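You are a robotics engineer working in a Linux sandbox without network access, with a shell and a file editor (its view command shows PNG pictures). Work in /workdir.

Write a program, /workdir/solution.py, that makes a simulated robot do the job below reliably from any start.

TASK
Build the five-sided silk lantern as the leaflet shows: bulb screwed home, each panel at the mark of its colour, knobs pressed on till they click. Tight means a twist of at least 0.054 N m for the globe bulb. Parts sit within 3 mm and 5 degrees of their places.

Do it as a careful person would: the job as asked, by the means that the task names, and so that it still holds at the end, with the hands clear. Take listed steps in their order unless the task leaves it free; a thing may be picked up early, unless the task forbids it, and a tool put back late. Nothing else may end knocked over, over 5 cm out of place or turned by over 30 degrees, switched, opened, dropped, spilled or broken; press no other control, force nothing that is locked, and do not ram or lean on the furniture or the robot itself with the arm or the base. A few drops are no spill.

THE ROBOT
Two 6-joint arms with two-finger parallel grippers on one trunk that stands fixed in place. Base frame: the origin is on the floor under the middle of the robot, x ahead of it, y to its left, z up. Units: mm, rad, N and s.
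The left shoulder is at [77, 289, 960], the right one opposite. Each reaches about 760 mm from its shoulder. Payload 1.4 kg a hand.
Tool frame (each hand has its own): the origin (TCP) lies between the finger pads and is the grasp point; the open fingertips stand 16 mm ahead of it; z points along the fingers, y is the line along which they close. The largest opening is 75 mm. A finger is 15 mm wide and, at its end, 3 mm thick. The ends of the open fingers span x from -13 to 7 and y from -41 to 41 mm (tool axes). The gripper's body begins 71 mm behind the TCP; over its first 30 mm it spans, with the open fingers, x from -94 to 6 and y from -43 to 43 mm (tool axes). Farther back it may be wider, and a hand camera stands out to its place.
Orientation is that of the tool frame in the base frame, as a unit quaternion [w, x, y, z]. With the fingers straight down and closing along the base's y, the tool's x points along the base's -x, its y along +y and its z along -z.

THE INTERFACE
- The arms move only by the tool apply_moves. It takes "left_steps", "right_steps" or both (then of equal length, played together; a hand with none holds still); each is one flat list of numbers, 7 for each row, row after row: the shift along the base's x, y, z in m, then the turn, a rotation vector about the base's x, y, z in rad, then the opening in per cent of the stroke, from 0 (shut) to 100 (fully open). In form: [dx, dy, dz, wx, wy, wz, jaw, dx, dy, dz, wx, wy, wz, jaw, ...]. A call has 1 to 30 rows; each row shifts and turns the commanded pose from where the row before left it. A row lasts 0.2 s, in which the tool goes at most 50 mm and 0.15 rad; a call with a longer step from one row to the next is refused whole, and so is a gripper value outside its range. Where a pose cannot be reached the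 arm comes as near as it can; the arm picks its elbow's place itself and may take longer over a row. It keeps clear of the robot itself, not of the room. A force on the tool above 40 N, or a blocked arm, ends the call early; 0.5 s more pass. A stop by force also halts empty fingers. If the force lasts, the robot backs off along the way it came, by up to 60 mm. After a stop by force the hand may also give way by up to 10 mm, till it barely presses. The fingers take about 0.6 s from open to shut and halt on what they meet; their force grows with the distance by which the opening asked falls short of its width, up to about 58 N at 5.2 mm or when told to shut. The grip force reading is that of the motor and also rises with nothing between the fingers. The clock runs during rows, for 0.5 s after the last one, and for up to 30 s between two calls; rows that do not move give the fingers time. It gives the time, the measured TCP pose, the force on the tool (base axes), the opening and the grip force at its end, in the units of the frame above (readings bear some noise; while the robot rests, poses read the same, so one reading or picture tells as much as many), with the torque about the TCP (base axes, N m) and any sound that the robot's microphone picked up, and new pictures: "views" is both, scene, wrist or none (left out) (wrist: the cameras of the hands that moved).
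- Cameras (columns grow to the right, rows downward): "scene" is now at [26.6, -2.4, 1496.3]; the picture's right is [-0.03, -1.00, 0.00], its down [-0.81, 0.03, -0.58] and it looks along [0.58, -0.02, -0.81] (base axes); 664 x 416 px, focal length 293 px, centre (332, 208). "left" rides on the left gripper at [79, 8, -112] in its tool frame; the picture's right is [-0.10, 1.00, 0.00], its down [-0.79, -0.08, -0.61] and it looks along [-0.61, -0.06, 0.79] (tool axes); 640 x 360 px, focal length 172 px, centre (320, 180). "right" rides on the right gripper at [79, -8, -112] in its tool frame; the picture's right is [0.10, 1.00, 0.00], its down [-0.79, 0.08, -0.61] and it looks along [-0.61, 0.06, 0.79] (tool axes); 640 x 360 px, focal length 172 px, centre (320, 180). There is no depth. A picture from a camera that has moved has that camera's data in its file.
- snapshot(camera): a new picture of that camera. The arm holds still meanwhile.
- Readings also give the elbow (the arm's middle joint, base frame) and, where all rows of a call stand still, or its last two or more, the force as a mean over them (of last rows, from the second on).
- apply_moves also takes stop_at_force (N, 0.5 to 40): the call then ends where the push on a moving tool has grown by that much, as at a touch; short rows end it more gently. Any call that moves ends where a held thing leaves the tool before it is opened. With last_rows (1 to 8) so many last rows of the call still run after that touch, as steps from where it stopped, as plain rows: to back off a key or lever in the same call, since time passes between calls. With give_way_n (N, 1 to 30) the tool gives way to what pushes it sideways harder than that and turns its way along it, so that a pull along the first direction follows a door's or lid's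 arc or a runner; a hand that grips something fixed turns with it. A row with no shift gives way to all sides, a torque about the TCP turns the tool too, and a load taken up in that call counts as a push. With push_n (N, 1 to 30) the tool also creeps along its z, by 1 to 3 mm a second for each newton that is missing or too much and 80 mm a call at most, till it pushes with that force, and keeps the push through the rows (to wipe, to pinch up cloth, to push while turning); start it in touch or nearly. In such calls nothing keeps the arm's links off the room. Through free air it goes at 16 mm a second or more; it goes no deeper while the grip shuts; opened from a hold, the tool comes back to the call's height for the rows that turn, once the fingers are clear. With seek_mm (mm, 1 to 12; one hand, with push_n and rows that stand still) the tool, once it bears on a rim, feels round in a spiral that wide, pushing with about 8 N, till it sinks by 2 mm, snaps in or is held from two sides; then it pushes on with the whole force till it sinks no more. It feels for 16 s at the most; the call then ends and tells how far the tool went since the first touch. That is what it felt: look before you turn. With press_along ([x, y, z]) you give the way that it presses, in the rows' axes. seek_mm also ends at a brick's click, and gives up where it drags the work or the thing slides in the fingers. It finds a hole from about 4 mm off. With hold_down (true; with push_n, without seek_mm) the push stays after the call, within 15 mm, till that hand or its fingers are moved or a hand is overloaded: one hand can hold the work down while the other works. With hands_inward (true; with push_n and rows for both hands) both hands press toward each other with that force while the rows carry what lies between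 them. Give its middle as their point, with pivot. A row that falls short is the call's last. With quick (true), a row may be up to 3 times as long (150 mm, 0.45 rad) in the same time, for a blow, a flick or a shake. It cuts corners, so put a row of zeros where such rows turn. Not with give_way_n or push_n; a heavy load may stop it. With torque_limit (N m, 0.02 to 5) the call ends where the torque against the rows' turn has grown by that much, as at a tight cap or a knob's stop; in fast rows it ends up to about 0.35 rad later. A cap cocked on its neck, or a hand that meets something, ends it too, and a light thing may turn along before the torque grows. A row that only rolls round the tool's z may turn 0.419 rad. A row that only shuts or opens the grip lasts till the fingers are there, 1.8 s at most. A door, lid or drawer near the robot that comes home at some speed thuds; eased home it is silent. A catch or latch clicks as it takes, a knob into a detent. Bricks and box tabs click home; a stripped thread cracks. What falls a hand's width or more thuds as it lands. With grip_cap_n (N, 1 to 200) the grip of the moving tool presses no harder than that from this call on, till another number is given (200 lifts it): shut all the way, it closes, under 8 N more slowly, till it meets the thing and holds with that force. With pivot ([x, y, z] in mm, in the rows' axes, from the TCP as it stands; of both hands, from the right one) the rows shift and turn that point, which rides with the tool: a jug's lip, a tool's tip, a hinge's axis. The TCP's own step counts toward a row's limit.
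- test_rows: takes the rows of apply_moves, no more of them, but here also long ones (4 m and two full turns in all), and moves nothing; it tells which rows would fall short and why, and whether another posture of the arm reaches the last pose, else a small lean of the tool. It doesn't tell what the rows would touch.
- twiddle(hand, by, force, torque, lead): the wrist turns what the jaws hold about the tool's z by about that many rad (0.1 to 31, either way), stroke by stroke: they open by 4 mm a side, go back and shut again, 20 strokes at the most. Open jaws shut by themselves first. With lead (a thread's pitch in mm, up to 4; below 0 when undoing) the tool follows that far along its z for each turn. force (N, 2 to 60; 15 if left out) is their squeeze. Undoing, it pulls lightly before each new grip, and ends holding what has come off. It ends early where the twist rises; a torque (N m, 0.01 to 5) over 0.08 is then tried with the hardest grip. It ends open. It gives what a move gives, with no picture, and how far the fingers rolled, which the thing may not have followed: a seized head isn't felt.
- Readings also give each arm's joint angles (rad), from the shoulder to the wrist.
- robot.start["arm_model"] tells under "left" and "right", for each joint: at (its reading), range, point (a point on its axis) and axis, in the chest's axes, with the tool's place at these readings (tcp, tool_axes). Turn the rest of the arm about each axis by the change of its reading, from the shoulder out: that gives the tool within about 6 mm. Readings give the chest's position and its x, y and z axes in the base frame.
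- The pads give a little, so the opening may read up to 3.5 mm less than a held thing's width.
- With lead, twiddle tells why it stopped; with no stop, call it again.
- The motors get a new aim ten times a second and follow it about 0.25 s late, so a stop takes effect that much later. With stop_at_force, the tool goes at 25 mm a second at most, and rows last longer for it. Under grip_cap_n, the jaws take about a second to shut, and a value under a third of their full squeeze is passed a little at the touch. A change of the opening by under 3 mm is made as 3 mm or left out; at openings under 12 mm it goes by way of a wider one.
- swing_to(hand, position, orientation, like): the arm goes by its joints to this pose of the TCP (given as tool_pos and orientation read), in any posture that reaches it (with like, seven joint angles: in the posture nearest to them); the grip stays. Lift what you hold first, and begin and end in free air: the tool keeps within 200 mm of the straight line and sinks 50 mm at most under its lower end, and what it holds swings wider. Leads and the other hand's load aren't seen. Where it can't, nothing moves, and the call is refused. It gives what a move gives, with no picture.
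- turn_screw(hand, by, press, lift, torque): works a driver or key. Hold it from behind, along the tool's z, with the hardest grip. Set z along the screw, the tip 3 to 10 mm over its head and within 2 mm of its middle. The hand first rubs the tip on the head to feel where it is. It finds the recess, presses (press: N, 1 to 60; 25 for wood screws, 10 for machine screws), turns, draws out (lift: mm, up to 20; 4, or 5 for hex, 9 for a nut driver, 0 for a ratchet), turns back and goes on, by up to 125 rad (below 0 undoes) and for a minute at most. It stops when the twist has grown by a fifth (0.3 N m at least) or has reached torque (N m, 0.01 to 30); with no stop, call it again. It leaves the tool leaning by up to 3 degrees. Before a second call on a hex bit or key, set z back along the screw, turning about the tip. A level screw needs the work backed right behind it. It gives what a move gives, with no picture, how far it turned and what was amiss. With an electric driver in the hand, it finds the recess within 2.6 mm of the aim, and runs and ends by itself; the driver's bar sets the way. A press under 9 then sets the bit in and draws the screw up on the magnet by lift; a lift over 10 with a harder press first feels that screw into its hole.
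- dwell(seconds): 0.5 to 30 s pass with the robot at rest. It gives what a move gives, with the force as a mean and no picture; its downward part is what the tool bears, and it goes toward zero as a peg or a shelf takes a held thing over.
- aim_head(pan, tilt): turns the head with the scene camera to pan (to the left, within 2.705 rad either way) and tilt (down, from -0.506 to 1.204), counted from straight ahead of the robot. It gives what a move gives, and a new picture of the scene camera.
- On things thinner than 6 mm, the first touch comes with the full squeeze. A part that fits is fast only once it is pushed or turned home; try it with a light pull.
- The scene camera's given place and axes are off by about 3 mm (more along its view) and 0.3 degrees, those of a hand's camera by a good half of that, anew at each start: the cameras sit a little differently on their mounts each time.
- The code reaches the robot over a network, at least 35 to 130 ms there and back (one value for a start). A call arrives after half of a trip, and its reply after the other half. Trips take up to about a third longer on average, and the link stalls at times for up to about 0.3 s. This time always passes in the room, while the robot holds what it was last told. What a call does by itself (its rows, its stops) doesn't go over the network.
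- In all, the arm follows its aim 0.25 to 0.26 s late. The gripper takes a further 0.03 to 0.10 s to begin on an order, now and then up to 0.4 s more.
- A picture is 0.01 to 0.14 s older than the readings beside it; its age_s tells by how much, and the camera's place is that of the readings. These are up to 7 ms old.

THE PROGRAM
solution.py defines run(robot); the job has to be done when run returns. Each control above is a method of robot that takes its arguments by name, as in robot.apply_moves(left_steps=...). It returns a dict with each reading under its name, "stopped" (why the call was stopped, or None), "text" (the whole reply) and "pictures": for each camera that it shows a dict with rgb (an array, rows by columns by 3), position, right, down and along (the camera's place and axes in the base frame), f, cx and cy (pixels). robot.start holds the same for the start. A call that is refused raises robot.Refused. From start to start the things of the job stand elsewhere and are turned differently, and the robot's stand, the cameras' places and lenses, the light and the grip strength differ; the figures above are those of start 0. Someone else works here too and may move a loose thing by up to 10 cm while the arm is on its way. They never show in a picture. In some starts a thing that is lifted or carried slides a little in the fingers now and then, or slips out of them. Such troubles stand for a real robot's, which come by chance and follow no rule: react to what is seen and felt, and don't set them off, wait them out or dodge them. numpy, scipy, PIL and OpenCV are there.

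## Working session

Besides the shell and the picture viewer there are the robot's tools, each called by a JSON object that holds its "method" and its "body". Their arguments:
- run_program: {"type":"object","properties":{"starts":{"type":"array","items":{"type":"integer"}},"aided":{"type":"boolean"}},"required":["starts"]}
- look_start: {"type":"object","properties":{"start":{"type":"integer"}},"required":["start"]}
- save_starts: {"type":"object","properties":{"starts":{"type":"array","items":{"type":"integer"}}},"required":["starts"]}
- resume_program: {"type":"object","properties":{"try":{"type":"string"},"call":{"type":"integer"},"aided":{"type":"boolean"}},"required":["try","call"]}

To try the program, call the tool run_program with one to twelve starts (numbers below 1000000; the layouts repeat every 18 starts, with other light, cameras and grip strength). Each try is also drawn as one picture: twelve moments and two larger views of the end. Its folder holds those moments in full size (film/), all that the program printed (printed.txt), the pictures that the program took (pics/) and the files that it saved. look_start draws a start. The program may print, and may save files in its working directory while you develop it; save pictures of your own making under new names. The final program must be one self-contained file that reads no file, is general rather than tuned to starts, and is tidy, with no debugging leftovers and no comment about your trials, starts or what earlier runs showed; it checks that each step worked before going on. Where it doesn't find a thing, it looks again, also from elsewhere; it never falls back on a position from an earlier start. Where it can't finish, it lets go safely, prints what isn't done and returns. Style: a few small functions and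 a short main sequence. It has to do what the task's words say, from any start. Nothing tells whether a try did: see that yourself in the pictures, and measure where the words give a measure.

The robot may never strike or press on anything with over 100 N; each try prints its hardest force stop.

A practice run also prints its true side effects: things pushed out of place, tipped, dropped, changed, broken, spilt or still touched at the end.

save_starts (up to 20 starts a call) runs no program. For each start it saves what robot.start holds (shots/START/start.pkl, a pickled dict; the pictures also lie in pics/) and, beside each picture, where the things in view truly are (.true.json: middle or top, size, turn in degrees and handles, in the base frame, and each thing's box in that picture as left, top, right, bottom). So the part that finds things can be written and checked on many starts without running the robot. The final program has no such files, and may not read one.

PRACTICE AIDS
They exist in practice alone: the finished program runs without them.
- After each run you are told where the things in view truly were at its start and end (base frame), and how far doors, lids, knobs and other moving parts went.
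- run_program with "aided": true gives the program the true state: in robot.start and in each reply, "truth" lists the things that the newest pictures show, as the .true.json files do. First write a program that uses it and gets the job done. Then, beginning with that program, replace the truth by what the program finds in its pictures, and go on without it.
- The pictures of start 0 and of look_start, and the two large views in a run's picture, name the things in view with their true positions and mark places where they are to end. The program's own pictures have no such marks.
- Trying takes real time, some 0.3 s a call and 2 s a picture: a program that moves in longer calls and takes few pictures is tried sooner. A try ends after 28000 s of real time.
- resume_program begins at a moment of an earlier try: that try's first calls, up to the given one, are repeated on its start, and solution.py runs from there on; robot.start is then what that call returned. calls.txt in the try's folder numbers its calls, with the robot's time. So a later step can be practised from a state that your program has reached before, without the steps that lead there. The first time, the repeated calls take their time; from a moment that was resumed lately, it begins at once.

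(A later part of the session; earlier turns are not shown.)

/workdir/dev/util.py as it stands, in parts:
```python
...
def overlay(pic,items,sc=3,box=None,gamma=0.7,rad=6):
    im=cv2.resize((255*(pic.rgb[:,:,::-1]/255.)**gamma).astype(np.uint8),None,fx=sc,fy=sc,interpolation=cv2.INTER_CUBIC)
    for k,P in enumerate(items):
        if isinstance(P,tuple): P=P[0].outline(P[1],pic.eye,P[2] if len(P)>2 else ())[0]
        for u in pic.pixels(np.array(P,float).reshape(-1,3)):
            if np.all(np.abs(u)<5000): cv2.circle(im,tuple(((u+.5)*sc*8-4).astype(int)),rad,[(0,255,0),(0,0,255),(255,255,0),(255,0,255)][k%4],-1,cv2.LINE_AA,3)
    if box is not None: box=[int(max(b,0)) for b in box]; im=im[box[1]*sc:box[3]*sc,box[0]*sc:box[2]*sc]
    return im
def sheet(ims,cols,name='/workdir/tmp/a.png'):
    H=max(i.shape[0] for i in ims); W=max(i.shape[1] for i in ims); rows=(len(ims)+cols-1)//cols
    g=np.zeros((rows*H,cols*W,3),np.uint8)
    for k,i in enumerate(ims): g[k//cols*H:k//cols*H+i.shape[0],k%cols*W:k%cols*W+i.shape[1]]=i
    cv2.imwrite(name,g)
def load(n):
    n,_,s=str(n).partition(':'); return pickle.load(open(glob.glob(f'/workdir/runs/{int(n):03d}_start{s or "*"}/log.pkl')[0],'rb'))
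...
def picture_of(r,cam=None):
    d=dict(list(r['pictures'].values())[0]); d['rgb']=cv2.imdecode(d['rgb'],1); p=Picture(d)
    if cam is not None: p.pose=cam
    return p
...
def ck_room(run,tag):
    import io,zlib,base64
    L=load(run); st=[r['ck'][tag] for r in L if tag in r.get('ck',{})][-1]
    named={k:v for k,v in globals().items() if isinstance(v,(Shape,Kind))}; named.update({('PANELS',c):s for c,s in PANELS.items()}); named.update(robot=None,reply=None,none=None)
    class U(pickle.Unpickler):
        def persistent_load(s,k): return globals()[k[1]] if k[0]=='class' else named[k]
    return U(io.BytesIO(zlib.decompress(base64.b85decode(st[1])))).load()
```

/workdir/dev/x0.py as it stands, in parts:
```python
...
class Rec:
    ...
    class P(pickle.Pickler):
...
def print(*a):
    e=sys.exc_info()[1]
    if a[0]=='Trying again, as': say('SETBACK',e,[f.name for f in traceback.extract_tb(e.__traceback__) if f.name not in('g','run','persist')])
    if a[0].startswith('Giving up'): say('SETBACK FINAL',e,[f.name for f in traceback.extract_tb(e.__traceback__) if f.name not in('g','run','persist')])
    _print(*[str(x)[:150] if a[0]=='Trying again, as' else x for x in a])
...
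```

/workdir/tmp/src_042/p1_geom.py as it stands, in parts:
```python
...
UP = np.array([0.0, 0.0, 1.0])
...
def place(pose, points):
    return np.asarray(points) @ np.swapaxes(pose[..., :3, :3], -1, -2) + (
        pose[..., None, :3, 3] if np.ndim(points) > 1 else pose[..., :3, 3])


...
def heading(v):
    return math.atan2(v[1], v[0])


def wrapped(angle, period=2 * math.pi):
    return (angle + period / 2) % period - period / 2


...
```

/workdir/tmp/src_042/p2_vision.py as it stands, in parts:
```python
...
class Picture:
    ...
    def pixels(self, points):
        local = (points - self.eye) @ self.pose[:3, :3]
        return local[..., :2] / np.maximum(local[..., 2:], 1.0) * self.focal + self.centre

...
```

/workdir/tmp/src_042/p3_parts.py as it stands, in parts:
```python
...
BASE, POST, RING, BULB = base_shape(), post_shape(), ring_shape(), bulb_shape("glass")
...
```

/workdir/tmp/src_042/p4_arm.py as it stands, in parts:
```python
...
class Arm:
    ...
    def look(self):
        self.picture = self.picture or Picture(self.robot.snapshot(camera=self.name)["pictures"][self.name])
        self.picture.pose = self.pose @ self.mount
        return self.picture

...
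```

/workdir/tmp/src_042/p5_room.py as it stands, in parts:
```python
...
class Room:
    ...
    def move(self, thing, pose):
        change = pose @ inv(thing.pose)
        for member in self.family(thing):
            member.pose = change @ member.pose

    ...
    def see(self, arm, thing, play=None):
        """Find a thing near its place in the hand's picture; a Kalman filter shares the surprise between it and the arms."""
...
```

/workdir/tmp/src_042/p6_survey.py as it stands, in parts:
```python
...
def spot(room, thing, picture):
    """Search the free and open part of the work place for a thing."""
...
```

{"method": "run_program", "body": {"starts": [0,1,2,4,5,7,10,12,13,14,15,17], "aided": true}}

```text
start 0: the program ran to its end; ended at 60 s after 14 calls; force stops 0; side effects: none; picture: runs/044_start0/film.png
truly, at the start (base frame, mm): lantern base middle [547.0, -46.0, 770.0], turned -94.0 degrees; grooved post middle [610.0, -222.0, 816.0], turned 175.0 degrees; blue silk panel middle [437.0, -288.0, 801.0], turned -10.0 degrees; grooved post middle [606.0, -267.0, 816.0], turned 175.0 degrees; red silk panel middle [424.0, -364.0, 801.0], turned -10.0 degrees; grooved post middle [603.0, -312.0, 816.0], turned 175.0 degrees; yellow silk panel middle [443.0, -257.0, 801.0], turned -10.0 degrees; grooved post middle [599.0, -357.0, 816.0], turned 175.0 degrees; green silk panel middle [430.0, -328.0, 801.0], turned -10.0 degrees; grooved post middle [595.0, -402.0, 816.0], turned 175.0 degrees; purple silk panel middle [418.0, -395.0, 801.0], turned -10.0 degrees; five-sided crown ring middle [580.0, 177.0, 745.0], turned -89.0 degrees; globe bulb middle [564.0, 357.0, 756.0], turned 150.0 degrees; brass ball knob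 middle [360.0, 29.0, 750.0], turned -43.0 degrees; brass ball knob middle [457.0, 170.0, 750.0], turned -114.0 degrees; brass ball knob middle [379.0, 136.0, 750.0], turned -147.0 degrees
truly, at the end (base frame, mm): lantern base middle [547.0, -46.0, 770.0], turned -94.0 degrees; grooved post middle [610.0, -222.0, 816.0], turned 175.0 degrees; blue silk panel middle [437.0, -288.0, 801.0], turned -10.0 degrees; grooved post middle [606.0, -267.0, 816.0], turned 175.0 degrees; red silk panel middle [424.0, -364.0, 801.0], turned -10.0 degrees; grooved post middle [603.0, -312.0, 816.0], turned 175.0 degrees; yellow silk panel middle [443.0, -257.0, 801.0], turned -10.0 degrees; grooved post middle [599.0, -357.0, 816.0], turned 175.0 degrees; green silk panel middle [430.0, -328.0, 801.0], turned -10.0 degrees; grooved post middle [595.0, -402.0, 816.0], turned 175.0 degrees; purple silk panel middle [418.0, -395.0, 801.0], turned -10.0 degrees; five-sided crown ring middle [580.0, 177.0, 745.0], turned -89.0 degrees; globe bulb middle [564.0, 357.0, 756.0], turned 150.0 degrees; brass ball knob middle [360.0, 29.0, 750.0], turned -43.0 degrees; brass ball knob middle [457.0, 170.0, 750.0], turned -114.0 degrees; brass ball knob middle [379.0, 136.0, 750.0], turned -147.0 degrees
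10 view [569.8 347.1 760.4] cost 0.28 zenith 13 lean 10

start 1: the program ran to its end; ended at 62 s after 14 calls; force stops 0; side effects: none; picture: runs/044_start1/film.png
truly, at the start (base frame, mm): lantern base middle [378.0, -112.0, 770.0], turned 84.0 degrees; grooved post middle [456.0, -280.0, 816.0], turned 172.0 degrees; blue silk panel middle [306.0, -347.0, 801.0], turned 12.0 degrees; grooved post middle [449.0, -324.0, 816.0], turned 172.0 degrees; red silk panel middle [322.0, -422.0, 801.0], turned 12.0 degrees; grooved post middle [442.0, -369.0, 816.0], turned 172.0 degrees; yellow silk panel middle [299.0, -316.0, 801.0], turned 12.0 degrees; grooved post middle [436.0, -413.0, 816.0], turned 172.0 degrees; green silk panel middle [314.0, -387.0, 801.0], turned 12.0 degrees; grooved post middle [429.0, -458.0, 816.0], turned 172.0 degrees; purple silk panel middle [329.0, -453.0, 801.0], turned 12.0 degrees; five-sided crown ring middle [386.0, 137.0, 745.0], turned -102.0 degrees; globe bulb middle [391.0, 316.0, 756.0], turned 115.0 degrees; brass ball knob middle [189.0, -122.0, 750.0], turned -76.0 degrees; brass ball knob middle [241.0, 152.0, 750.0], turned -52.0 degrees; brass ball knob middle [236.0, 61.0, 750.0], turned -118.0 degrees
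truly, at the end (base frame, mm): lantern base middle [378.0, -112.0, 770.0], turned 84.0 degrees; grooved post middle [456.0, -280.0, 816.0], turned 172.0 degrees; blue silk panel middle [306.0, -347.0, 801.0], turned 12.0 degrees; grooved post middle [449.0, -324.0, 816.0], turned 172.0 degrees; red silk panel middle [322.0, -422.0, 801.0], turned 12.0 degrees; grooved post middle [442.0, -369.0, 816.0], turned 172.0 degrees; yellow silk panel middle [299.0, -316.0, 801.0], turned 12.0 degrees; grooved post middle [436.0, -413.0, 816.0], turned 172.0 degrees; green silk panel middle [314.0, -387.0, 801.0], turned 12.0 degrees; grooved post middle [429.0, -458.0, 816.0], turned 172.0 degrees; purple silk panel middle [329.0, -453.0, 801.0], turned 12.0 degrees; five-sided crown ring middle [386.0, 137.0, 745.0], turned -102.0 degrees; globe bulb middle [391.0, 316.0, 756.0], turned 115.0 degrees; brass ball knob middle [189.0, -122.0, 750.0], turned -76.0 degrees; brass ball knob middle [241.0, 152.0, 750.0], turned -52.0 degrees; brass ball knob middle [236.0, 61.0, 750.0], turned -118.0 degrees
10 view [399.9 306.5 760.4] cost 0.22 zenith 13 lean 0

start 2: the program ran to its end; ended at 62 s after 14 calls; force stops 0; side effects: none; picture: runs/044_start2/film.png
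truly, at the start (base frame, mm): lantern base middle [385.0, -187.0, 770.0], turned -173.0 degrees; grooved post middle [513.0, -349.0, 816.0], turned 180.0 degrees; blue silk panel middle [376.0, -417.0, 801.0], turned 1.0 degrees; grooved post middle [513.0, -394.0, 816.0], turned 180.0 degrees; red silk panel middle [377.0, -494.0, 801.0], turned 1.0 degrees; grooved post middle [512.0, -439.0, 816.0], turned 180.0 degrees; yellow silk panel middle [375.0, -386.0, 801.0], turned 1.0 degrees; grooved post middle [512.0, -484.0, 816.0], turned 180.0 degrees; green silk panel middle [376.0, -458.0, 801.0], turned 1.0 degrees; grooved post middle [512.0, -529.0, 816.0], turned 180.0 degrees; purple silk panel middle [378.0, -525.0, 801.0], turned 1.0 degrees; five-sided crown ring middle [462.0, 75.0, 745.0], turned -90.0 degrees; globe bulb middle [445.0, 250.0, 756.0], turned 75.0 degrees; brass ball knob middle [333.0, 23.0, 750.0], turned 107.0 degrees; brass ball knob middle [319.0, -32.0, 750.0], turned -75.0 degrees; brass ball knob middle [276.0, 38.0, 750.0], turned -139.0 degrees
truly, at the end (base frame, mm): lantern base middle [385.0, -187.0, 770.0], turned -173.0 degrees; grooved post middle [513.0, -349.0, 816.0], turned 180.0 degrees; blue silk panel middle [376.0, -417.0, 801.0], turned 1.0 degrees; grooved post middle [513.0, -394.0, 816.0], turned 180.0 degrees; red silk panel middle [377.0, -494.0, 801.0], turned 1.0 degrees; grooved post middle [512.0, -439.0, 816.0], turned 180.0 degrees; yellow silk panel middle [375.0, -386.0, 801.0], turned 1.0 degrees; grooved post middle [512.0, -484.0, 816.0], turned 180.0 degrees; green silk panel middle [376.0, -458.0, 801.0], turned 1.0 degrees; grooved post middle [512.0, -529.0, 816.0], turned 180.0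 degrees; purple silk panel middle [378.0, -525.0, 801.0], turned 1.0 degrees; five-sided crown ring middle [462.0, 75.0, 745.0], turned -90.0 degrees; globe bulb middle [445.0, 250.0, 756.0], turned 75.0 degrees; brass ball knob middle [333.0, 23.0, 750.0], turned 107.0 degrees; brass ball knob middle [319.0, -32.0, 750.0], turned -75.0 degrees; brass ball knob middle [276.0, 38.0, 750.0], turned -139.0 degrees
10 view [447.9 241.7 760.4] cost 0.20 zenith 12 lean 0

start 4: the program ran to its end; ended at 58 s after 14 calls; force stops 0; side effects: none; picture: runs/044_start4/film.png
truly, at the start (base frame, mm): lantern base middle [488.0, 45.0, 770.0], turned -84.0 degrees; grooved post middle [559.0, -179.0, 816.0], turned -177.0 degrees; blue silk panel middle [408.0, -182.0, 801.0], turned 27.0 degrees; grooved post middle [561.0, -224.0, 816.0], turned -177.0 degrees; red silk panel middle [443.0, -250.0, 801.0], turned 27.0 degrees; grooved post middle [563.0, -269.0, 816.0], turned -177.0 degrees; yellow silk panel middle [394.0, -154.0, 801.0], turned 27.0 degrees; grooved post middle [565.0, -314.0, 816.0], turned -177.0 degrees; green silk panel middle [427.0, -218.0, 801.0], turned 27.0 degrees; grooved post middle [567.0, -359.0, 816.0], turned -177.0 degrees; purple silk panel middle [458.0, -278.0, 801.0], turned 27.0 degrees; five-sided crown ring middle [523.0, 287.0, 745.0], turned 94.0 degrees; globe bulb middle [499.0, 422.0, 756.0], turned -120.0 degrees; brass ball knob middle [323.0, 63.0, 750.0], turned -137.0 degrees; brass ball knob middle [334.0, 126.0, 750.0], turned 153.0 degrees; brass ball knob middle [299.0, 185.0, 750.0], turned -99.0 degrees
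truly, at the end (base frame, mm): lantern base middle [488.0, 45.0, 770.0], turned -84.0 degrees; grooved post middle [559.0, -179.0, 816.0], turned -177.0 degrees; blue silk panel middle [408.0, -182.0, 801.0], turned 27.0 degrees; grooved post middle [561.0, -224.0, 816.0], turned -177.0 degrees; red silk panel middle [443.0, -250.0, 801.0], turned 27.0 degrees; grooved post middle [563.0, -269.0, 816.0], turned -177.0 degrees; yellow silk panel middle [394.0, -154.0, 801.0], turned 27.0 degrees; grooved post middle [565.0, -314.0, 816.0], turned -177.0 degrees; green silk panel middle [427.0, -218.0, 801.0], turned 27.0 degrees; grooved post middle [567.0, -359.0, 816.0], turned -177.0 degrees; purple silk panel middle [458.0, -278.0, 801.0], turned 27.0 degrees; five-sided crown ring middle [523.0, 287.0, 745.0], turned 94.0 degrees; globe bulb middle [499.0, 422.0, 756.0], turned -120.0 degrees; brass ball knob middle [323.0, 63.0, 750.0], turned -137.0 degrees; brass ball knob middle [334.0, 126.0, 750.0], turned 153.0 degrees; brass ball knob middle [299.0, 185.0, 750.0], turned -99.0 degrees
10 view [498.8 435.6 760.5] cost 0.25 zenith 13 lean 10

start 5: the program ran to its end; ended at 60 s after 14 calls; force stops 0; side effects: none; picture: runs/044_start5/film.png
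truly, at the start (base frame, mm): lantern base middle [383.0, -102.0, 770.0], turned 89.0 degrees; grooved post middle [487.0, -286.0, 816.0], turned -172.0 degrees; blue silk panel middle [325.0, -359.0, 801.0], turned 5.0 degrees; grooved post middle [493.0, -331.0, 816.0], turned -172.0 degrees; red silk panel middle [331.0, -435.0, 801.0], turned 5.0 degrees; grooved post middle [500.0, -375.0, 816.0], turned -172.0 degrees; yellow silk panel middle [322.0, -328.0, 801.0], turned 5.0 degrees; grooved post middle [506.0, -420.0, 816.0], turned -172.0 degrees; green silk panel middle [328.0, -400.0, 801.0], turned 5.0 degrees; grooved post middle [512.0, -465.0, 816.0], turned -172.0 degrees; purple silk panel middle [334.0, -467.0, 801.0], turned 5.0 degrees; five-sided crown ring middle [459.0, 109.0, 745.0], turned -90.0 degrees; globe bulb middle [456.0, 291.0, 756.0], turned -93.0 degrees; brass ball knob middle [271.0, 33.0, 750.0], turned -7.0 degrees; brass ball knob middle [341.0, 55.0, 750.0], turned 126.0 degrees; brass ball knob middle [344.0, 112.0, 750.0], turned -35.0 degrees
truly, at the end (base frame, mm): lantern base middle [383.0, -102.0, 770.0], turned 89.0 degrees; grooved post middle [487.0, -286.0, 816.0], turned -172.0 degrees; blue silk panel middle [325.0, -359.0, 801.0], turned 5.0 degrees; grooved post middle [493.0, -331.0, 816.0], turned -172.0 degrees; red silk panel middle [331.0, -435.0, 801.0], turned 5.0 degrees; grooved post middle [500.0, -375.0, 816.0], turned -172.0 degrees; yellow silk panel middle [322.0, -328.0, 801.0], turned 5.0 degrees; grooved post middle [506.0, -420.0, 816.0], turned -172.0 degrees; green silk panel middle [328.0, -400.0, 801.0], turned 5.0 degrees; grooved post middle [512.0, -465.0, 816.0], turned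 -172.0 degrees; purple silk panel middle [334.0, -467.0, 801.0], turned 5.0 degrees; five-sided crown ring middle [459.0, 109.0, 745.0], turned -90.0 degrees; globe bulb middle [456.0, 291.0, 756.0], turned -93.0 degrees; brass ball knob middle [271.0, 33.0, 750.0], turned -7.0 degrees; brass ball knob middle [341.0, 55.0, 750.0], turned 126.0 degrees; brass ball knob middle [344.0, 112.0, 750.0], turned -35.0 degrees
10 view [461.4 307.3 760.4] cost 0.21 zenith 12 lean 0

start 7: the program ran to its end; ended at 59 s after 14 calls; force stops 0; side effects: none; picture: runs/044_start7/film.png
truly, at the start (base frame, mm): lantern base middle [473.0, -95.0, 770.0], turned 168.0 degrees; grooved post middle [547.0, -285.0, 816.0], turned 176.0 degrees; blue silk panel middle [384.0, -298.0, 801.0], turned 25.0 degrees; grooved post middle [544.0, -330.0, 816.0], turned 176.0 degrees; red silk panel middle [416.0, -368.0, 801.0], turned 25.0 degrees; grooved post middle [541.0, -375.0, 816.0], turned 176.0 degrees; yellow silk panel middle [370.0, -270.0, 801.0], turned 25.0 degrees; grooved post middle [538.0, -420.0, 816.0], turned 176.0 degrees; green silk panel middle [401.0, -335.0, 801.0], turned 25.0 degrees; grooved post middle [535.0, -464.0, 816.0], turned 176.0 degrees; purple silk panel middle [430.0, -396.0, 801.0], turned 25.0 degrees; five-sided crown ring middle [515.0, 188.0, 745.0], turned -89.0 degrees; globe bulb middle [544.0, 345.0, 756.0], turned 124.0 degrees; brass ball knob middle [334.0, 108.0, 750.0], turned 158.0 degrees; brass ball knob middle [355.0, 162.0, 750.0], turned -82.0 degrees; brass ball knob middle [395.0, 170.0, 750.0], turned 23.0 degrees
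truly, at the end (base frame, mm): lantern base middle [473.0, -95.0, 770.0], turned 168.0 degrees; grooved post middle [547.0, -285.0, 816.0], turned 176.0 degrees; blue silk panel middle [384.0, -298.0, 801.0], turned 25.0 degrees; grooved post middle [544.0, -330.0, 816.0], turned 176.0 degrees; red silk panel middle [416.0, -368.0, 801.0], turned 25.0 degrees; grooved post middle [541.0, -375.0, 816.0], turned 176.0 degrees; yellow silk panel middle [370.0, -270.0, 801.0], turned 25.0 degrees; grooved post middle [538.0, -420.0, 816.0], turned 176.0 degrees; green silk panel middle [401.0, -335.0, 801.0], turned 25.0 degrees; grooved post middle [535.0, -464.0, 816.0], turned 176.0 degrees; purple silk panel middle [430.0, -396.0, 801.0], turned 25.0 degrees; five-sided crown ring middle [515.0, 188.0, 745.0], turned -89.0 degrees; globe bulb middle [544.0, 345.0, 756.0], turned 124.0 degrees; brass ball knob middle [334.0, 108.0, 750.0], turned 158.0 degrees; brass ball knob middle [355.0, 162.0, 750.0], turned -82.0 degrees; brass ball knob middle [395.0, 170.0, 750.0], turned 23.0 degrees
10 view [539.1 334.9 760.4] cost 0.26 zenith 13 lean 10

start 10: the program ran to its end; ended at 58 s after 14 calls; force stops 0; side effects: none; picture: runs/044_start10/film.png
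truly, at the start (base frame, mm): lantern base middle [450.0, -13.0, 770.0], turned -90.0 degrees; grooved post middle [502.0, -164.0, 816.0], turned 173.0 degrees; blue silk panel middle [352.0, -230.0, 801.0], turned 16.0 degrees; grooved post middle [497.0, -208.0, 816.0], turned 173.0 degrees; red silk panel middle [373.0, -304.0, 801.0], turned 16.0 degrees; grooved post middle [491.0, -253.0, 816.0], turned 173.0 degrees; yellow silk panel middle [343.0, -200.0, 801.0], turned 16.0 degrees; grooved post middle [486.0, -298.0, 816.0], turned 173.0 degrees; green silk panel middle [363.0, -269.0, 801.0], turned 16.0 degrees; grooved post middle [481.0, -342.0, 816.0], turned 173.0 degrees; purple silk panel middle [381.0, -334.0, 801.0], turned 16.0 degrees; five-sided crown ring middle [467.0, 236.0, 745.0], turned -89.0 degrees; globe bulb middle [392.0, 357.0, 756.0], turned -100.0 degrees; brass ball knob middle [311.0, 77.0, 750.0], turned -146.0 degrees; brass ball knob middle [334.0, 134.0, 750.0], turned 155.0 degrees; brass ball knob middle [323.0, 251.0, 750.0], turned 176.0 degrees
truly, at the end (base frame, mm): lantern base middle [450.0, -13.0, 770.0], turned -90.0 degrees; grooved post middle [502.0, -164.0, 816.0], turned 173.0 degrees; blue silk panel middle [352.0, -230.0, 801.0], turned 16.0 degrees; grooved post middle [497.0, -208.0, 816.0], turned 173.0 degrees; red silk panel middle [373.0, -304.0, 801.0], turned 16.0 degrees; grooved post middle [491.0, -253.0, 816.0], turned 173.0 degrees; yellow silk panel middle [343.0, -200.0, 801.0], turned 16.0 degrees; grooved post middle [486.0, -298.0, 816.0], turned 173.0 degrees; green silk panel middle [363.0, -269.0, 801.0], turned 16.0 degrees; grooved post middle [481.0, -342.0, 816.0],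 turned 173.0 degrees; purple silk panel middle [381.0, -334.0, 801.0], turned 16.0 degrees; five-sided crown ring middle [467.0, 236.0, 745.0], turned -89.0 degrees; globe bulb middle [392.0, 357.0, 756.0], turned -100.0 degrees; brass ball knob middle [311.0, 77.0, 750.0], turned -146.0 degrees; brass ball knob middle [334.0, 134.0, 750.0], turned 155.0 degrees; brass ball knob middle [323.0, 251.0, 750.0], turned 176.0 degrees
10 view [381.3 366.8 760.5] cost 0.22 zenith 13 lean 0

start 12: the program ran to its end; ended at 56 s after 14 calls; force stops 0; side effects: none; picture: runs/044_start12/film.png
truly, at the start (base frame, mm): lantern base middle [347.0, 73.0, 770.0], turned 2.0 degrees; grooved post middle [425.0, -71.0, 816.0], turned -172.0 degrees; blue silk panel middle [296.0, -148.0, 801.0], turned 14.0 degrees; grooved post middle [432.0, -116.0, 816.0], turned -172.0 degrees; red silk panel middle [315.0, -222.0, 801.0], turned 14.0 degrees; grooved post middle [438.0, -160.0, 816.0], turned -172.0 degrees; yellow silk panel middle [289.0, -118.0, 801.0], turned 14.0 degrees; grooved post middle [445.0, -205.0, 816.0], turned -172.0 degrees; green silk panel middle [306.0, -187.0, 801.0], turned 14.0 degrees; grooved post middle [451.0, -250.0, 816.0], turned -172.0 degrees; purple silk panel middle [323.0, -253.0, 801.0], turned 14.0 degrees; five-sided crown ring middle [391.0, 306.0, 745.0], turned -179.0 degrees; globe bulb middle [450.0, 468.0, 756.0], turned -29.0 degrees; brass ball knob middle [203.0, 133.0, 750.0], turned 167.0 degrees; brass ball knob middle [241.0, 238.0, 750.0], turned -89.0 degrees; brass ball knob middle [193.0, 228.0, 750.0], turned -155.0 degrees
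truly, at the end (base frame, mm): lantern base middle [347.0, 73.0, 770.0], turned 2.0 degrees; grooved post middle [425.0, -71.0, 816.0], turned -172.0 degrees; blue silk panel middle [296.0, -148.0, 801.0], turned 14.0 degrees; grooved post middle [432.0, -116.0, 816.0], turned -172.0 degrees; red silk panel middle [315.0, -222.0, 801.0], turned 14.0 degrees; grooved post middle [438.0, -160.0, 816.0], turned -172.0 degrees; yellow silk panel middle [289.0, -118.0, 801.0], turned 14.0 degrees; grooved post middle [445.0, -205.0, 816.0], turned -172.0 degrees; green silk panel middle [306.0, -187.0, 801.0], turned 14.0 degrees; grooved post middle [451.0, -250.0, 816.0], turned -172.0 degrees; purple silk panel middle [323.0, -253.0, 801.0], turned 14.0 degrees; five-sided crown ring middle [391.0, 306.0, 745.0], turned -179.0 degrees; globe bulb middle [450.0, 468.0, 756.0], turned -29.0 degrees; brass ball knob middle [203.0, 133.0, 750.0], turned 167.0 degrees; brass ball knob middle [241.0, 238.0, 750.0], turned -89.0 degrees; brass ball knob middle [193.0, 228.0, 750.0], turned -155.0 degrees
10 view [438.7 482.1 760.4] cost 0.24 zenith 12 lean 10

start 13: the program ran to its end; ended at 59 s after 14 calls; force stops 0; side effects: none; picture: runs/044_start13/film.png
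truly, at the start (base frame, mm): lantern base middle [329.0, -149.0, 770.0], turned 167.0 degrees; grooved post middle [411.0, -312.0, 816.0], turned -171.0 degrees; blue silk panel middle [292.0, -348.0, 801.0], turned -16.0 degrees; grooved post middle [418.0, -356.0, 816.0], turned -171.0 degrees; red silk panel middle [271.0, -422.0, 801.0], turned -16.0 degrees; grooved post middle [425.0, -401.0, 816.0], turned -171.0 degrees; yellow silk panel middle [301.0, -318.0, 801.0], turned -16.0 degrees; grooved post middle [432.0, -445.0, 816.0], turned -171.0 degrees; green silk panel middle [281.0, -388.0, 801.0], turned -16.0 degrees; grooved post middle [439.0, -490.0, 816.0], turned -171.0 degrees; purple silk panel middle [263.0, -452.0, 801.0], turned -16.0 degrees; five-sided crown ring middle [406.0, 133.0, 745.0], turned -104.0 degrees; globe bulb middle [308.0, 312.0, 756.0], turned 84.0 degrees; brass ball knob middle [275.0, 65.0, 750.0], turned -86.0 degrees; brass ball knob middle [258.0, 18.0, 750.0], turned 178.0 degrees; brass ball knob middle [228.0, 93.0, 750.0], turned -87.0 degrees
truly, at the end (base frame, mm): lantern base middle [329.0, -149.0, 770.0], turned 167.0 degrees; grooved post middle [411.0, -312.0, 816.0], turned -171.0 degrees; blue silk panel middle [292.0, -348.0, 801.0], turned -16.0 degrees; grooved post middle [418.0, -356.0, 816.0], turned -171.0 degrees; red silk panel middle [271.0, -422.0, 801.0], turned -16.0 degrees; grooved post middle [425.0, -401.0, 816.0], turned -171.0 degrees; yellow silk panel middle [301.0, -318.0, 801.0], turned -16.0 degrees; grooved post middle [432.0, -445.0, 816.0], turned -171.0 degrees; green silk panel middle [281.0, -388.0, 801.0], turned -16.0 degrees; grooved post middle [439.0,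 -490.0, 816.0], turned -171.0 degrees; purple silk panel middle [263.0, -452.0, 801.0], turned -16.0 degrees; five-sided crown ring middle [406.0, 133.0, 745.0], turned -104.0 degrees; globe bulb middle [308.0, 312.0, 756.0], turned 84.0 degrees; brass ball knob middle [275.0, 65.0, 750.0], turned -86.0 degrees; brass ball knob middle [258.0, 18.0, 750.0], turned 178.0 degrees; brass ball knob middle [228.0, 93.0, 750.0], turned -87.0 degrees
10 view [312.5 300.2 760.4] cost 0.20 zenith 12 lean 0

start 14: the program ran to its end; ended at 59 s after 14 calls; force stops 0; side effects: none; picture: runs/044_start14/film.png
truly, at the start (base frame, mm): lantern base middle [431.0, -105.0, 770.0], turned -94.0 degrees; grooved post middle [471.0, -295.0, 816.0], turned -171.0 degrees; blue silk panel middle [335.0, -298.0, 801.0], turned 4.0 degrees; grooved post middle [478.0, -339.0, 816.0], turned -171.0 degrees; red silk panel middle [340.0, -375.0, 801.0], turned 4.0 degrees; grooved post middle [485.0, -383.0, 816.0], turned -171.0 degrees; yellow silk panel middle [333.0, -267.0, 801.0], turned 4.0 degrees; grooved post middle [492.0, -428.0, 816.0], turned -171.0 degrees; green silk panel middle [338.0, -339.0, 801.0], turned 4.0 degrees; grooved post middle [499.0, -472.0, 816.0], turned -171.0 degrees; purple silk panel middle [342.0, -406.0, 801.0], turned 4.0 degrees; five-sided crown ring middle [456.0, 196.0, 745.0], turned -86.0 degrees; globe bulb middle [316.0, 399.0, 756.0], turned 156.0 degrees; brass ball knob middle [290.0, 62.0, 750.0], turned 74.0 degrees; brass ball knob middle [239.0, 60.0, 750.0], turned -66.0 degrees; brass ball knob middle [321.0, 119.0, 750.0], turned 175.0 degrees
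truly, at the end (base frame, mm): lantern base middle [431.0, -105.0, 770.0], turned -94.0 degrees; grooved post middle [471.0, -295.0, 816.0], turned -171.0 degrees; blue silk panel middle [335.0, -298.0, 801.0], turned 4.0 degrees; grooved post middle [478.0, -339.0, 816.0], turned -171.0 degrees; red silk panel middle [340.0, -375.0, 801.0], turned 4.0 degrees; grooved post middle [485.0, -383.0, 816.0], turned -171.0 degrees; yellow silk panel middle [333.0, -267.0, 801.0], turned 4.0 degrees; grooved post middle [492.0, -428.0, 816.0], turned -171.0 degrees; green silk panel middle [338.0, -339.0, 801.0], turned 4.0 degrees; grooved post middle [499.0, -472.0, 816.0], turned -171.0 degrees; purple silk panel middle [342.0, -406.0, 801.0], turned 4.0 degrees; five-sided crown ring middle [456.0, 196.0, 745.0], turned -86.0 degrees; globe bulb middle [316.0, 399.0, 756.0], turned 156.0 degrees; brass ball knob middle [290.0, 62.0, 750.0], turned 74.0 degrees; brass ball knob middle [239.0, 60.0, 750.0], turned -66.0 degrees; brass ball knob middle [321.0, 119.0, 750.0], turned 175.0 degrees
10 view [336.5 402.0 760.3] cost 0.22 zenith 12 lean 0

start 15: the program ran to its end; ended at 58 s after 14 calls; force stops 0; side effects: none; picture: runs/044_start15/film.png
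truly, at the start (base frame, mm): lantern base middle [383.0, -8.0, 770.0], turned 81.0 degrees; grooved post middle [435.0, -200.0, 816.0], turned -172.0 degrees; blue silk panel middle [316.0, -267.0, 801.0], turned 10.0 degrees; grooved post middle [441.0, -245.0, 816.0], turned -172.0 degrees; red silk panel middle [330.0, -343.0, 801.0], turned 10.0 degrees; grooved post middle [447.0, -289.0, 816.0], turned -172.0 degrees; yellow silk panel middle [310.0, -236.0, 801.0], turned 10.0 degrees; grooved post middle [453.0, -334.0, 816.0], turned -172.0 degrees; green silk panel middle [323.0, -307.0, 801.0], turned 10.0 degrees; grooved post middle [460.0, -378.0, 816.0], turned -172.0 degrees; purple silk panel middle [335.0, -373.0, 801.0], turned 10.0 degrees; five-sided crown ring middle [420.0, 219.0, 745.0], turned -90.0 degrees; globe bulb middle [415.0, 377.0, 756.0], turned -130.0 degrees; brass ball knob middle [292.0, 208.0, 750.0], turned -14.0 degrees; brass ball knob middle [195.0, 78.0, 750.0], turned -81.0 degrees; brass ball knob middle [297.0, 260.0, 750.0], turned -126.0 degrees
truly, at the end (base frame, mm): lantern base middle [383.0, -8.0, 770.0], turned 81.0 degrees; grooved post middle [435.0, -200.0, 816.0], turned -172.0 degrees; blue silk panel middle [316.0, -267.0, 801.0], turned 10.0 degrees; grooved post middle [441.0, -245.0, 816.0], turned -172.0 degrees; red silk panel middle [330.0, -343.0, 801.0], turned 10.0 degrees; grooved post middle [447.0, -289.0, 816.0], turned -172.0 degrees; yellow silk panel middle [310.0, -236.0, 801.0], turned 10.0 degrees; grooved post middle [453.0, -334.0, 816.0], turned -172.0 degrees; green silk panel middle [323.0, -307.0, 801.0], turned 10.0 degrees; grooved post middle [460.0, -378.0, 816.0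], turned -172.0 degrees; purple silk panel middle [335.0, -373.0, 801.0], turned 10.0 degrees; five-sided crown ring middle [420.0, 219.0, 745.0], turned -90.0 degrees; globe bulb middle [415.0, 377.0, 756.0], turned -130.0 degrees; brass ball knob middle [292.0, 208.0, 750.0], turned -14.0 degrees; brass ball knob middle [195.0, 78.0, 750.0], turned -81.0 degrees; brass ball knob middle [297.0, 260.0, 750.0], turned -126.0 degrees
10 view [433.9 385.1 760.4] cost 0.22 zenith 13 lean 0

start 17: the program ran to its end; ended at 57 s after 14 calls; force stops 0; side effects: none; picture: runs/044_start17/film.png
truly, at the start (base frame, mm): lantern base middle [460.0, 6.0, 770.0], turned -178.0 degrees; grooved post middle [563.0, -144.0, 816.0], turned 180.0 degrees; blue silk panel middle [446.0, -180.0, 801.0], turned -23.0 degrees; grooved post middle [563.0, -189.0, 816.0], turned 180.0 degrees; red silk panel middle [416.0, -250.0, 801.0], turned -23.0 degrees; grooved post middle [563.0, -234.0, 816.0], turned 180.0 degrees; yellow silk panel middle [459.0, -151.0, 801.0], turned -23.0 degrees; grooved post middle [562.0, -279.0, 816.0], turned 180.0 degrees; green silk panel middle [430.0, -217.0, 801.0], turned -23.0 degrees; grooved post middle [562.0, -324.0, 816.0], turned 180.0 degrees; purple silk panel middle [404.0, -279.0, 801.0], turned -23.0 degrees; five-sided crown ring middle [564.0, 280.0, 745.0], turned -90.0 degrees; globe bulb middle [579.0, 412.0, 756.0], turned -108.0 degrees; brass ball knob middle [432.0, 248.0, 750.0], turned 71.0 degrees; brass ball knob middle [416.0, 164.0, 750.0], turned 169.0 degrees; brass ball knob middle [359.0, 193.0, 750.0], turned 0.0 degrees
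truly, at the end (base frame, mm): lantern base middle [460.0, 6.0, 770.0], turned -178.0 degrees; grooved post middle [563.0, -144.0, 816.0], turned 180.0 degrees; blue silk panel middle [446.0, -180.0, 801.0], turned -23.0 degrees; grooved post middle [563.0, -189.0, 816.0], turned 180.0 degrees; red silk panel middle [416.0, -250.0, 801.0], turned -23.0 degrees; grooved post middle [563.0, -234.0, 816.0], turned 180.0 degrees; yellow silk panel middle [459.0, -151.0, 801.0], turned -23.0 degrees; grooved post middle [562.0, -279.0, 816.0], turned 180.0 degrees; green silk panel middle [430.0, -217.0, 801.0], turned -23.0 degrees; grooved post middle [562.0, -324.0, 816.0], turned 180.0 degrees; purple silk panel middle [404.0, -279.0, 801.0], turned -23.0 degrees; five-sided crown ring middle [564.0, 280.0, 745.0], turned -90.0 degrees; globe bulb middle [579.0, 412.0, 756.0], turned -108.0 degrees; brass ball knob middle [432.0, 248.0, 750.0], turned 71.0 degrees; brass ball knob middle [416.0, 164.0, 750.0], turned 169.0 degrees; brass ball knob middle [359.0, 193.0, 750.0], turned 0.0 degrees
10 view [585.2 425.1 760.4] cost 0.32 zenith 13 lean 10
```

```bash
cd /workdir/dev; cat > a82.py <<'E'
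from util import *
ims=[]
for s in (0,1,2,4,5,7,10,12,13,14,15,17):
    L=load('44:%d'%s); r=next(r for r in L if 'sizeup' in r); room=ck_room('44:%d'%s,'v'); arm=getattr(room,r['sizeup']); arm.picture=pic=picture_of(r,r['cam']); b=room.bulb
    T=[t for t in L[0]['truth']+r['truth'] if 'bulb' in t['name']][-1]; ty=lambda P: wrapped(math.degrees(heading(P[:3,2]))-T['yaw']+90+90,360)
    t=time.time(); old=b.pose; f=spot(room,b,pic); t1=time.time()-t; room.move(b,f.pose); ok=room.see(arm,b)
    print(s,'head %.0f spot %.0f (%.2f, %.1fs) see %.1f'%(ty(old),ty(f.pose),f.clarity,t1,ty(b.pose)),ok,place(b.pose,32.5*UP)-T['centre'],'sd',np.sqrt(np.diag(room.doubt))[18:]*[1,1,1,57,57,57])
    pic=arm.look(); c=pic.pixels(place(b.pose,30*UP)); ims.append(overlay(pic,[(BULB,b.pose)],2,(c[0]-55,c[1]-50,c[0]+55,c[1]+50),rad=4))
sheet(ims,6)
E
OMP_NUM_THREADS=1 python a82.py
```

```text
0 head -36 spot -36 (0.71, 14.3s) see -37.5 True [-0.39  4.61  0.45] sd [3.48 3.38 0.2  0.46 0.22 0.79]
1 head 43 spot 39 (0.71, 12.6s) see 38.0 True [-5.66 -3.17  0.36] sd [3.86 2.8  0.2  0.24 0.45 0.94]
2 head -5 spot -6 (0.64, 10.6s) see -6.3 True [2.49 5.34 0.46] sd [3.67 3.18 0.2  0.47 0.21 0.8 ]
4 head 46 spot 38 (0.58, 13.6s) see 38.0 True [ 3.64 -1.43  0.78] sd [3.64 3.36 0.2  0.49 0.12 0.92]
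5 head 5 spot -2 (0.68, 12.9s) see -1.4 True [-7.05  5.52  0.54] sd [3.72 3.11 0.2  0.49 0.11 0.92]
7 head -35 spot -38 (0.67, 13.6s) see -37.9 True [-3.45  0.31  0.39] sd [3.58 3.43 0.2  0.5  0.11 0.79]
10 head 73 spot 72 (0.70, 16.9s) see 71.4 True [-0.49  1.47  0.68] sd [3.6  3.32 0.2  0.25 0.44 0.89]
12 head 1 spot -0 (0.56, 17.3s) see -0.5 True [1.49 8.13 0.41] sd [3.79 3.56 0.2  0.26 0.43 0.87]
13 head 33 spot 38 (0.69, 14.6s) see 38.0 True [-2.74  0.08  0.32] sd [4.03 2.62 0.2  0.43 0.28 0.82]
14 head 5 spot 0 (0.61, 14.4s) see 0.2 True [-1.86  2.95  0.2 ] sd [4.07 2.67 0.2  0.22 0.46 0.85]
15 head -38 spot -38 (0.70, 15.8s) see -38.9 True [3.14 7.35 0.4 ] sd [3.64 3.12 0.2  0.15 0.49 0.93]
17 head 1 spot -1 (0.60, 14.8s) see -1.1 True [-0.62  5.    0.6 ] sd [3.57 3.54 0.2  0.47 0.19 0.86]
```

View /workdir/tmp/a.png

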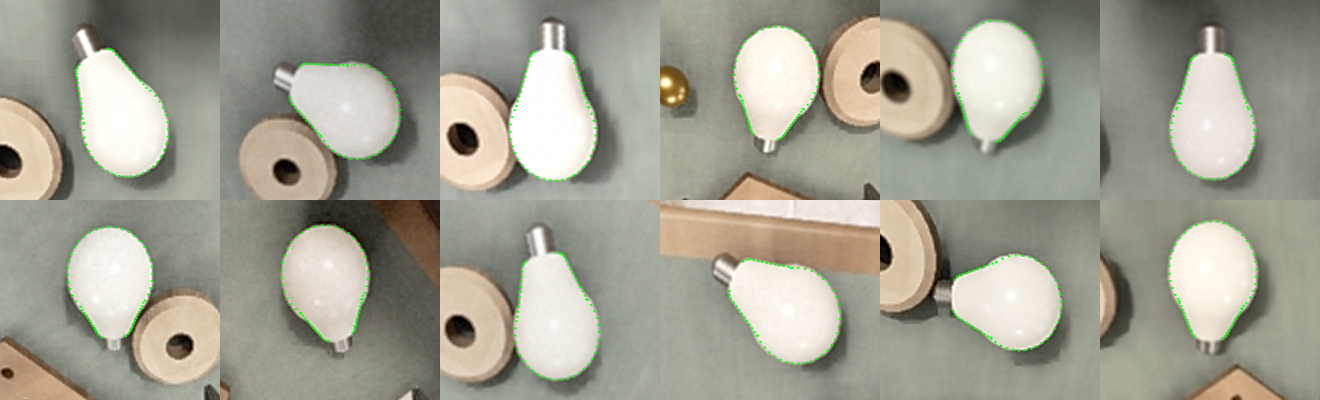

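```bash
cd /workdir/runs; for d in 042_start4 042_start8; do echo == $d; awk '/TAKE bulb/{f=1} f{print} /screw|SETBACK/{if(f)n++; if(n>=1)exit}' $d/say.txt | cut -c1-150 | tail -42; done
```

```text
== 042_start4
36 TAKE bulb left cost 1.6 lean 30 80 [509.8 394.9 745.6]
38     l see bulb 46/0.87 [-7.6 -12.6 -5.6 -0.3 0.8 -7.9] 
41     l see bulb 42/0.79 [1.2 -0.5 0.8 0.1 -0.1 0.3] 
47   gripped 40.4 [-1.1 0.0 2.4 -0.0 -0.3 0.0] F [-1.9 -0.6 0.9]
49     l held bulb 30/0.60 [-0.1 0.6 0.2 -0.2 -0.1 0.1] 
51   witness at [28.0 -210.4 118.9] lean 29
52     l see base 159/0.79 [-1.1 -2.3 0.6 -0.5 0.6 -0.3] 
52     l held bulb 22/0.46 [-1.4 1.1 0.1 -0.3 -1.0 0.6] 
53     r see base 305/0.75 [-2.8 2.3 -1.1 -0.4 0.4 0.2] 
53     r held bulb 54/0.87 [-67.7 37.1 -23.8 102.5 -55.7 22.0] 
58    glide [-0.4 -3.4 10.7 -1.2 0.5 0.1] F [-0.5 -1.2 0.4] o 40.4
59     l see base 175/0.69 [0.3 0.0 0.6 -0.0 0.1 0.0] 
59     l held bulb 24/0.48 [-0.2 -0.2 0.1 -0.0 -0.3 0.2] 
60     r see base 255/0.71 [2.2 -0.1 1.5 0.2 -0.2 -0.4] 
60     r held bulb 46/0.75 [-55.4 25.9 -10.8 104.3 -55.3 19.9] 
67    settle [-0.1 0.5 12.8 1.3 0.4 0.1] F [-0.5 -0.9 1.3] o 40.3
68    dip [-0.9 -1.2 7.6 0.6 0.7 0.1] F [-0.2 -0.1 0.3] o 40.3
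71    dip [-0.8 0.5 2.6 0.9 0.7 0.4] F [0.8 0.2 3.7] o 40.2
72    glide [1.6 -0.6 2.7 0.4 -1.0 -1.0] F [-1.7 -2.0 5.7] o 40.3
73    bear [1.7 -0.9 2.2 0.2 -1.0 -1.1] F [-2.2 -1.9 5.7] o 40.3
74    bear [2.2 -1.1 2.8 0.2 -1.1 -1.4] F [-3.0 -2.9 2.9] o 40.3
75     l see base 76/0.63 [-0.7 -0.1 0.2 0.0 0.1 0.0] 
75     l held bulb 19/0.41 [-0.0 0.2 0.0 -0.0 -0.0 -0.1] 
76     r see base 254/0.73 [0.1 0.2 -0.0 -0.0 -0.1 -0.1] 
76     r held bulb 28/0.67 [-45.6 25.6 -10.4 104.9 -53.5 12.1] 
76 SETBACK the bulb has turned in the fingers ['set_bulb', 'build_in', 'steady', 'take_aim']
== 042_start8
70     l held bulb 37/0.64 [-3.6 -3.9 -0.7 1.0 -1.3 1.3] 
71     r see base 317/0.77 [0.5 0.3 0.0 0.0 -0.0 -0.0] 
71     r held bulb 59/0.95 [83.4 -8.0 -29.8 43.9 0.0 -13.2] 
72    settle [0.6 -2.2 37.1 -1.4 0.1 0.4] F [0.0 -0.3 -1.7] o 38.7
73    glide [0.2 1.1 15.0 0.1 -0.1 -0.0] F [-1.0 2.6 -0.2] o 38.7
74     l see base 47/0.84 [-1.1 -0.2 -0.2 0.1 0.0 -0.0] 
74     l held bulb 37/0.62 [-0.4 1.9 0.3 -0.7 -0.1 -1.7] 
75     r see base 279/0.73 [-0.4 -0.1 -0.0 0.0 -0.0 -0.0] 
75     r held bulb 47/0.76 [63.1 3.1 -22.0 41.8 0.5 -16.5] 
81    settle [-1.0 -2.0 14.4 0.7 0.1 -0.3] F [-0.6 1.6 1.4] o 38.7
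82    dip [-0.8 0.8 6.9 1.7 0.1 -0.2] F [-0.1 1.5 1.0] o 38.7
85    dip [-1.2 1.3 5.2 1.8 0.5 -0.3] F [0.4 0.2 4.9] o 38.7
88    dip [-2.3 4.2 9.4 2.1 0.4 -0.3] F [0.5 -2.1 -1.8] o 38.7
89    glide [-1.2 3.7 12.4 0.5 0.3 -0.3] F [0.6 -0.1 -1.2] o 38.7
90     l see base 54/0.81 [0.6 0.3 0.3 -0.1 -0.0 0.1] 
90     l held bulb 31/0.52 [-4.4 -3.8 -2.9 1.0 -4.1 1.0] 
91     r see base 259/0.73 [-0.2 -0.1 -0.0 -0.0 -0.0 0.1] 
91     r held bulb 54/0.90 [57.7 -0.8 -19.3 42.9 0.1 -14.4] 
93    settle [-0.5 -1.6 9.6 -1.4 0.5 0.2] F [-0.0 -1.5 -0.4] o 38.7
95    dip [-0.4 0.3 6.9 -0.7 0.5 0.2] F [0.3 1.9 0.0] o 38.7
98    dip [-0.8 1.0 5.2 -0.3 0.9 0.1] F [0.3 1.4 5.3] o 38.7
101    dip [-1.7 3.8 9.5 -0.0 0.6 0.1] F [0.4 -0.9 -1.0] o 38.7
102    glide [-1.6 -0.0 15.9 -0.1 0.5 -0.1] F [-0.5 1.5 -0.2] o 38.7
103     l see base 50/0.81 [0.0 -0.1 -0.2 0.0 0.0 -0.0] 
103     l held bulb 36/0.61 [-3.5 -0.2 -2.3 -0.3 -3.3 -3.2] 
104     r see base 277/0.73 [0.3 -0.1 -0.0 -0.0 -0.0 -0.1] 
104     r held bulb 50/0.82 [62.4 -1.8 -20.7 42.2 -0.5 -17.6] 
108    settle [1.0 -3.0 15.0 0.3 0.2 -0.0] F [0.1 1.3 0.2] o 38.7
109    dip [1.2 0.2 6.2 1.6 0.1 0.0] F [-0.3 1.7 0.8] o 38.7
110    dip [1.5 1.7 0.9 2.6 -0.1 0.2] F [-2.6 0.2 1.3] o 38.7
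111    glide [0.2 1.4 1.6 2.1 -0.2 0.2] F [2.7 -3.1 4.2] o 38.7
112    bear [0.4 1.9 0.7 2.2 -0.3 0.3] F [1.1 -3.7 5.2] o 38.6
113    bear [0.4 1.4 1.4 2.1 -0.3 0.3] F [-0.2 -1.8 0.7] o 38.6
114     l see base 102/0.91 [-0.5 0.0 0.1 0.1 0.1 -0.0] 
114     l held bulb 35/0.61 [-1.0 0.5 -1.6 -0.1 -2.3 0.3] 
115     r see base 232/0.70 [-0.0 0.0 -0.0 0.0 -0.0 0.1] 
115     r held bulb 36/0.88 [48.8 0.3 -20.0 42.2 -4.1 -16.4] 
118     l see base 208/0.78 [-1.8 1.8 -1.3 0.4 0.4 -0.2] 
118     l see bulb 52/0.88 [-0.1 0.2 0.2 0.2 0.3 0.0] 
118    truth bulb [-0.3 0.2 84.0] y-2 t0;
119 CHECKPOINT s3
119   screw right 0 80
```

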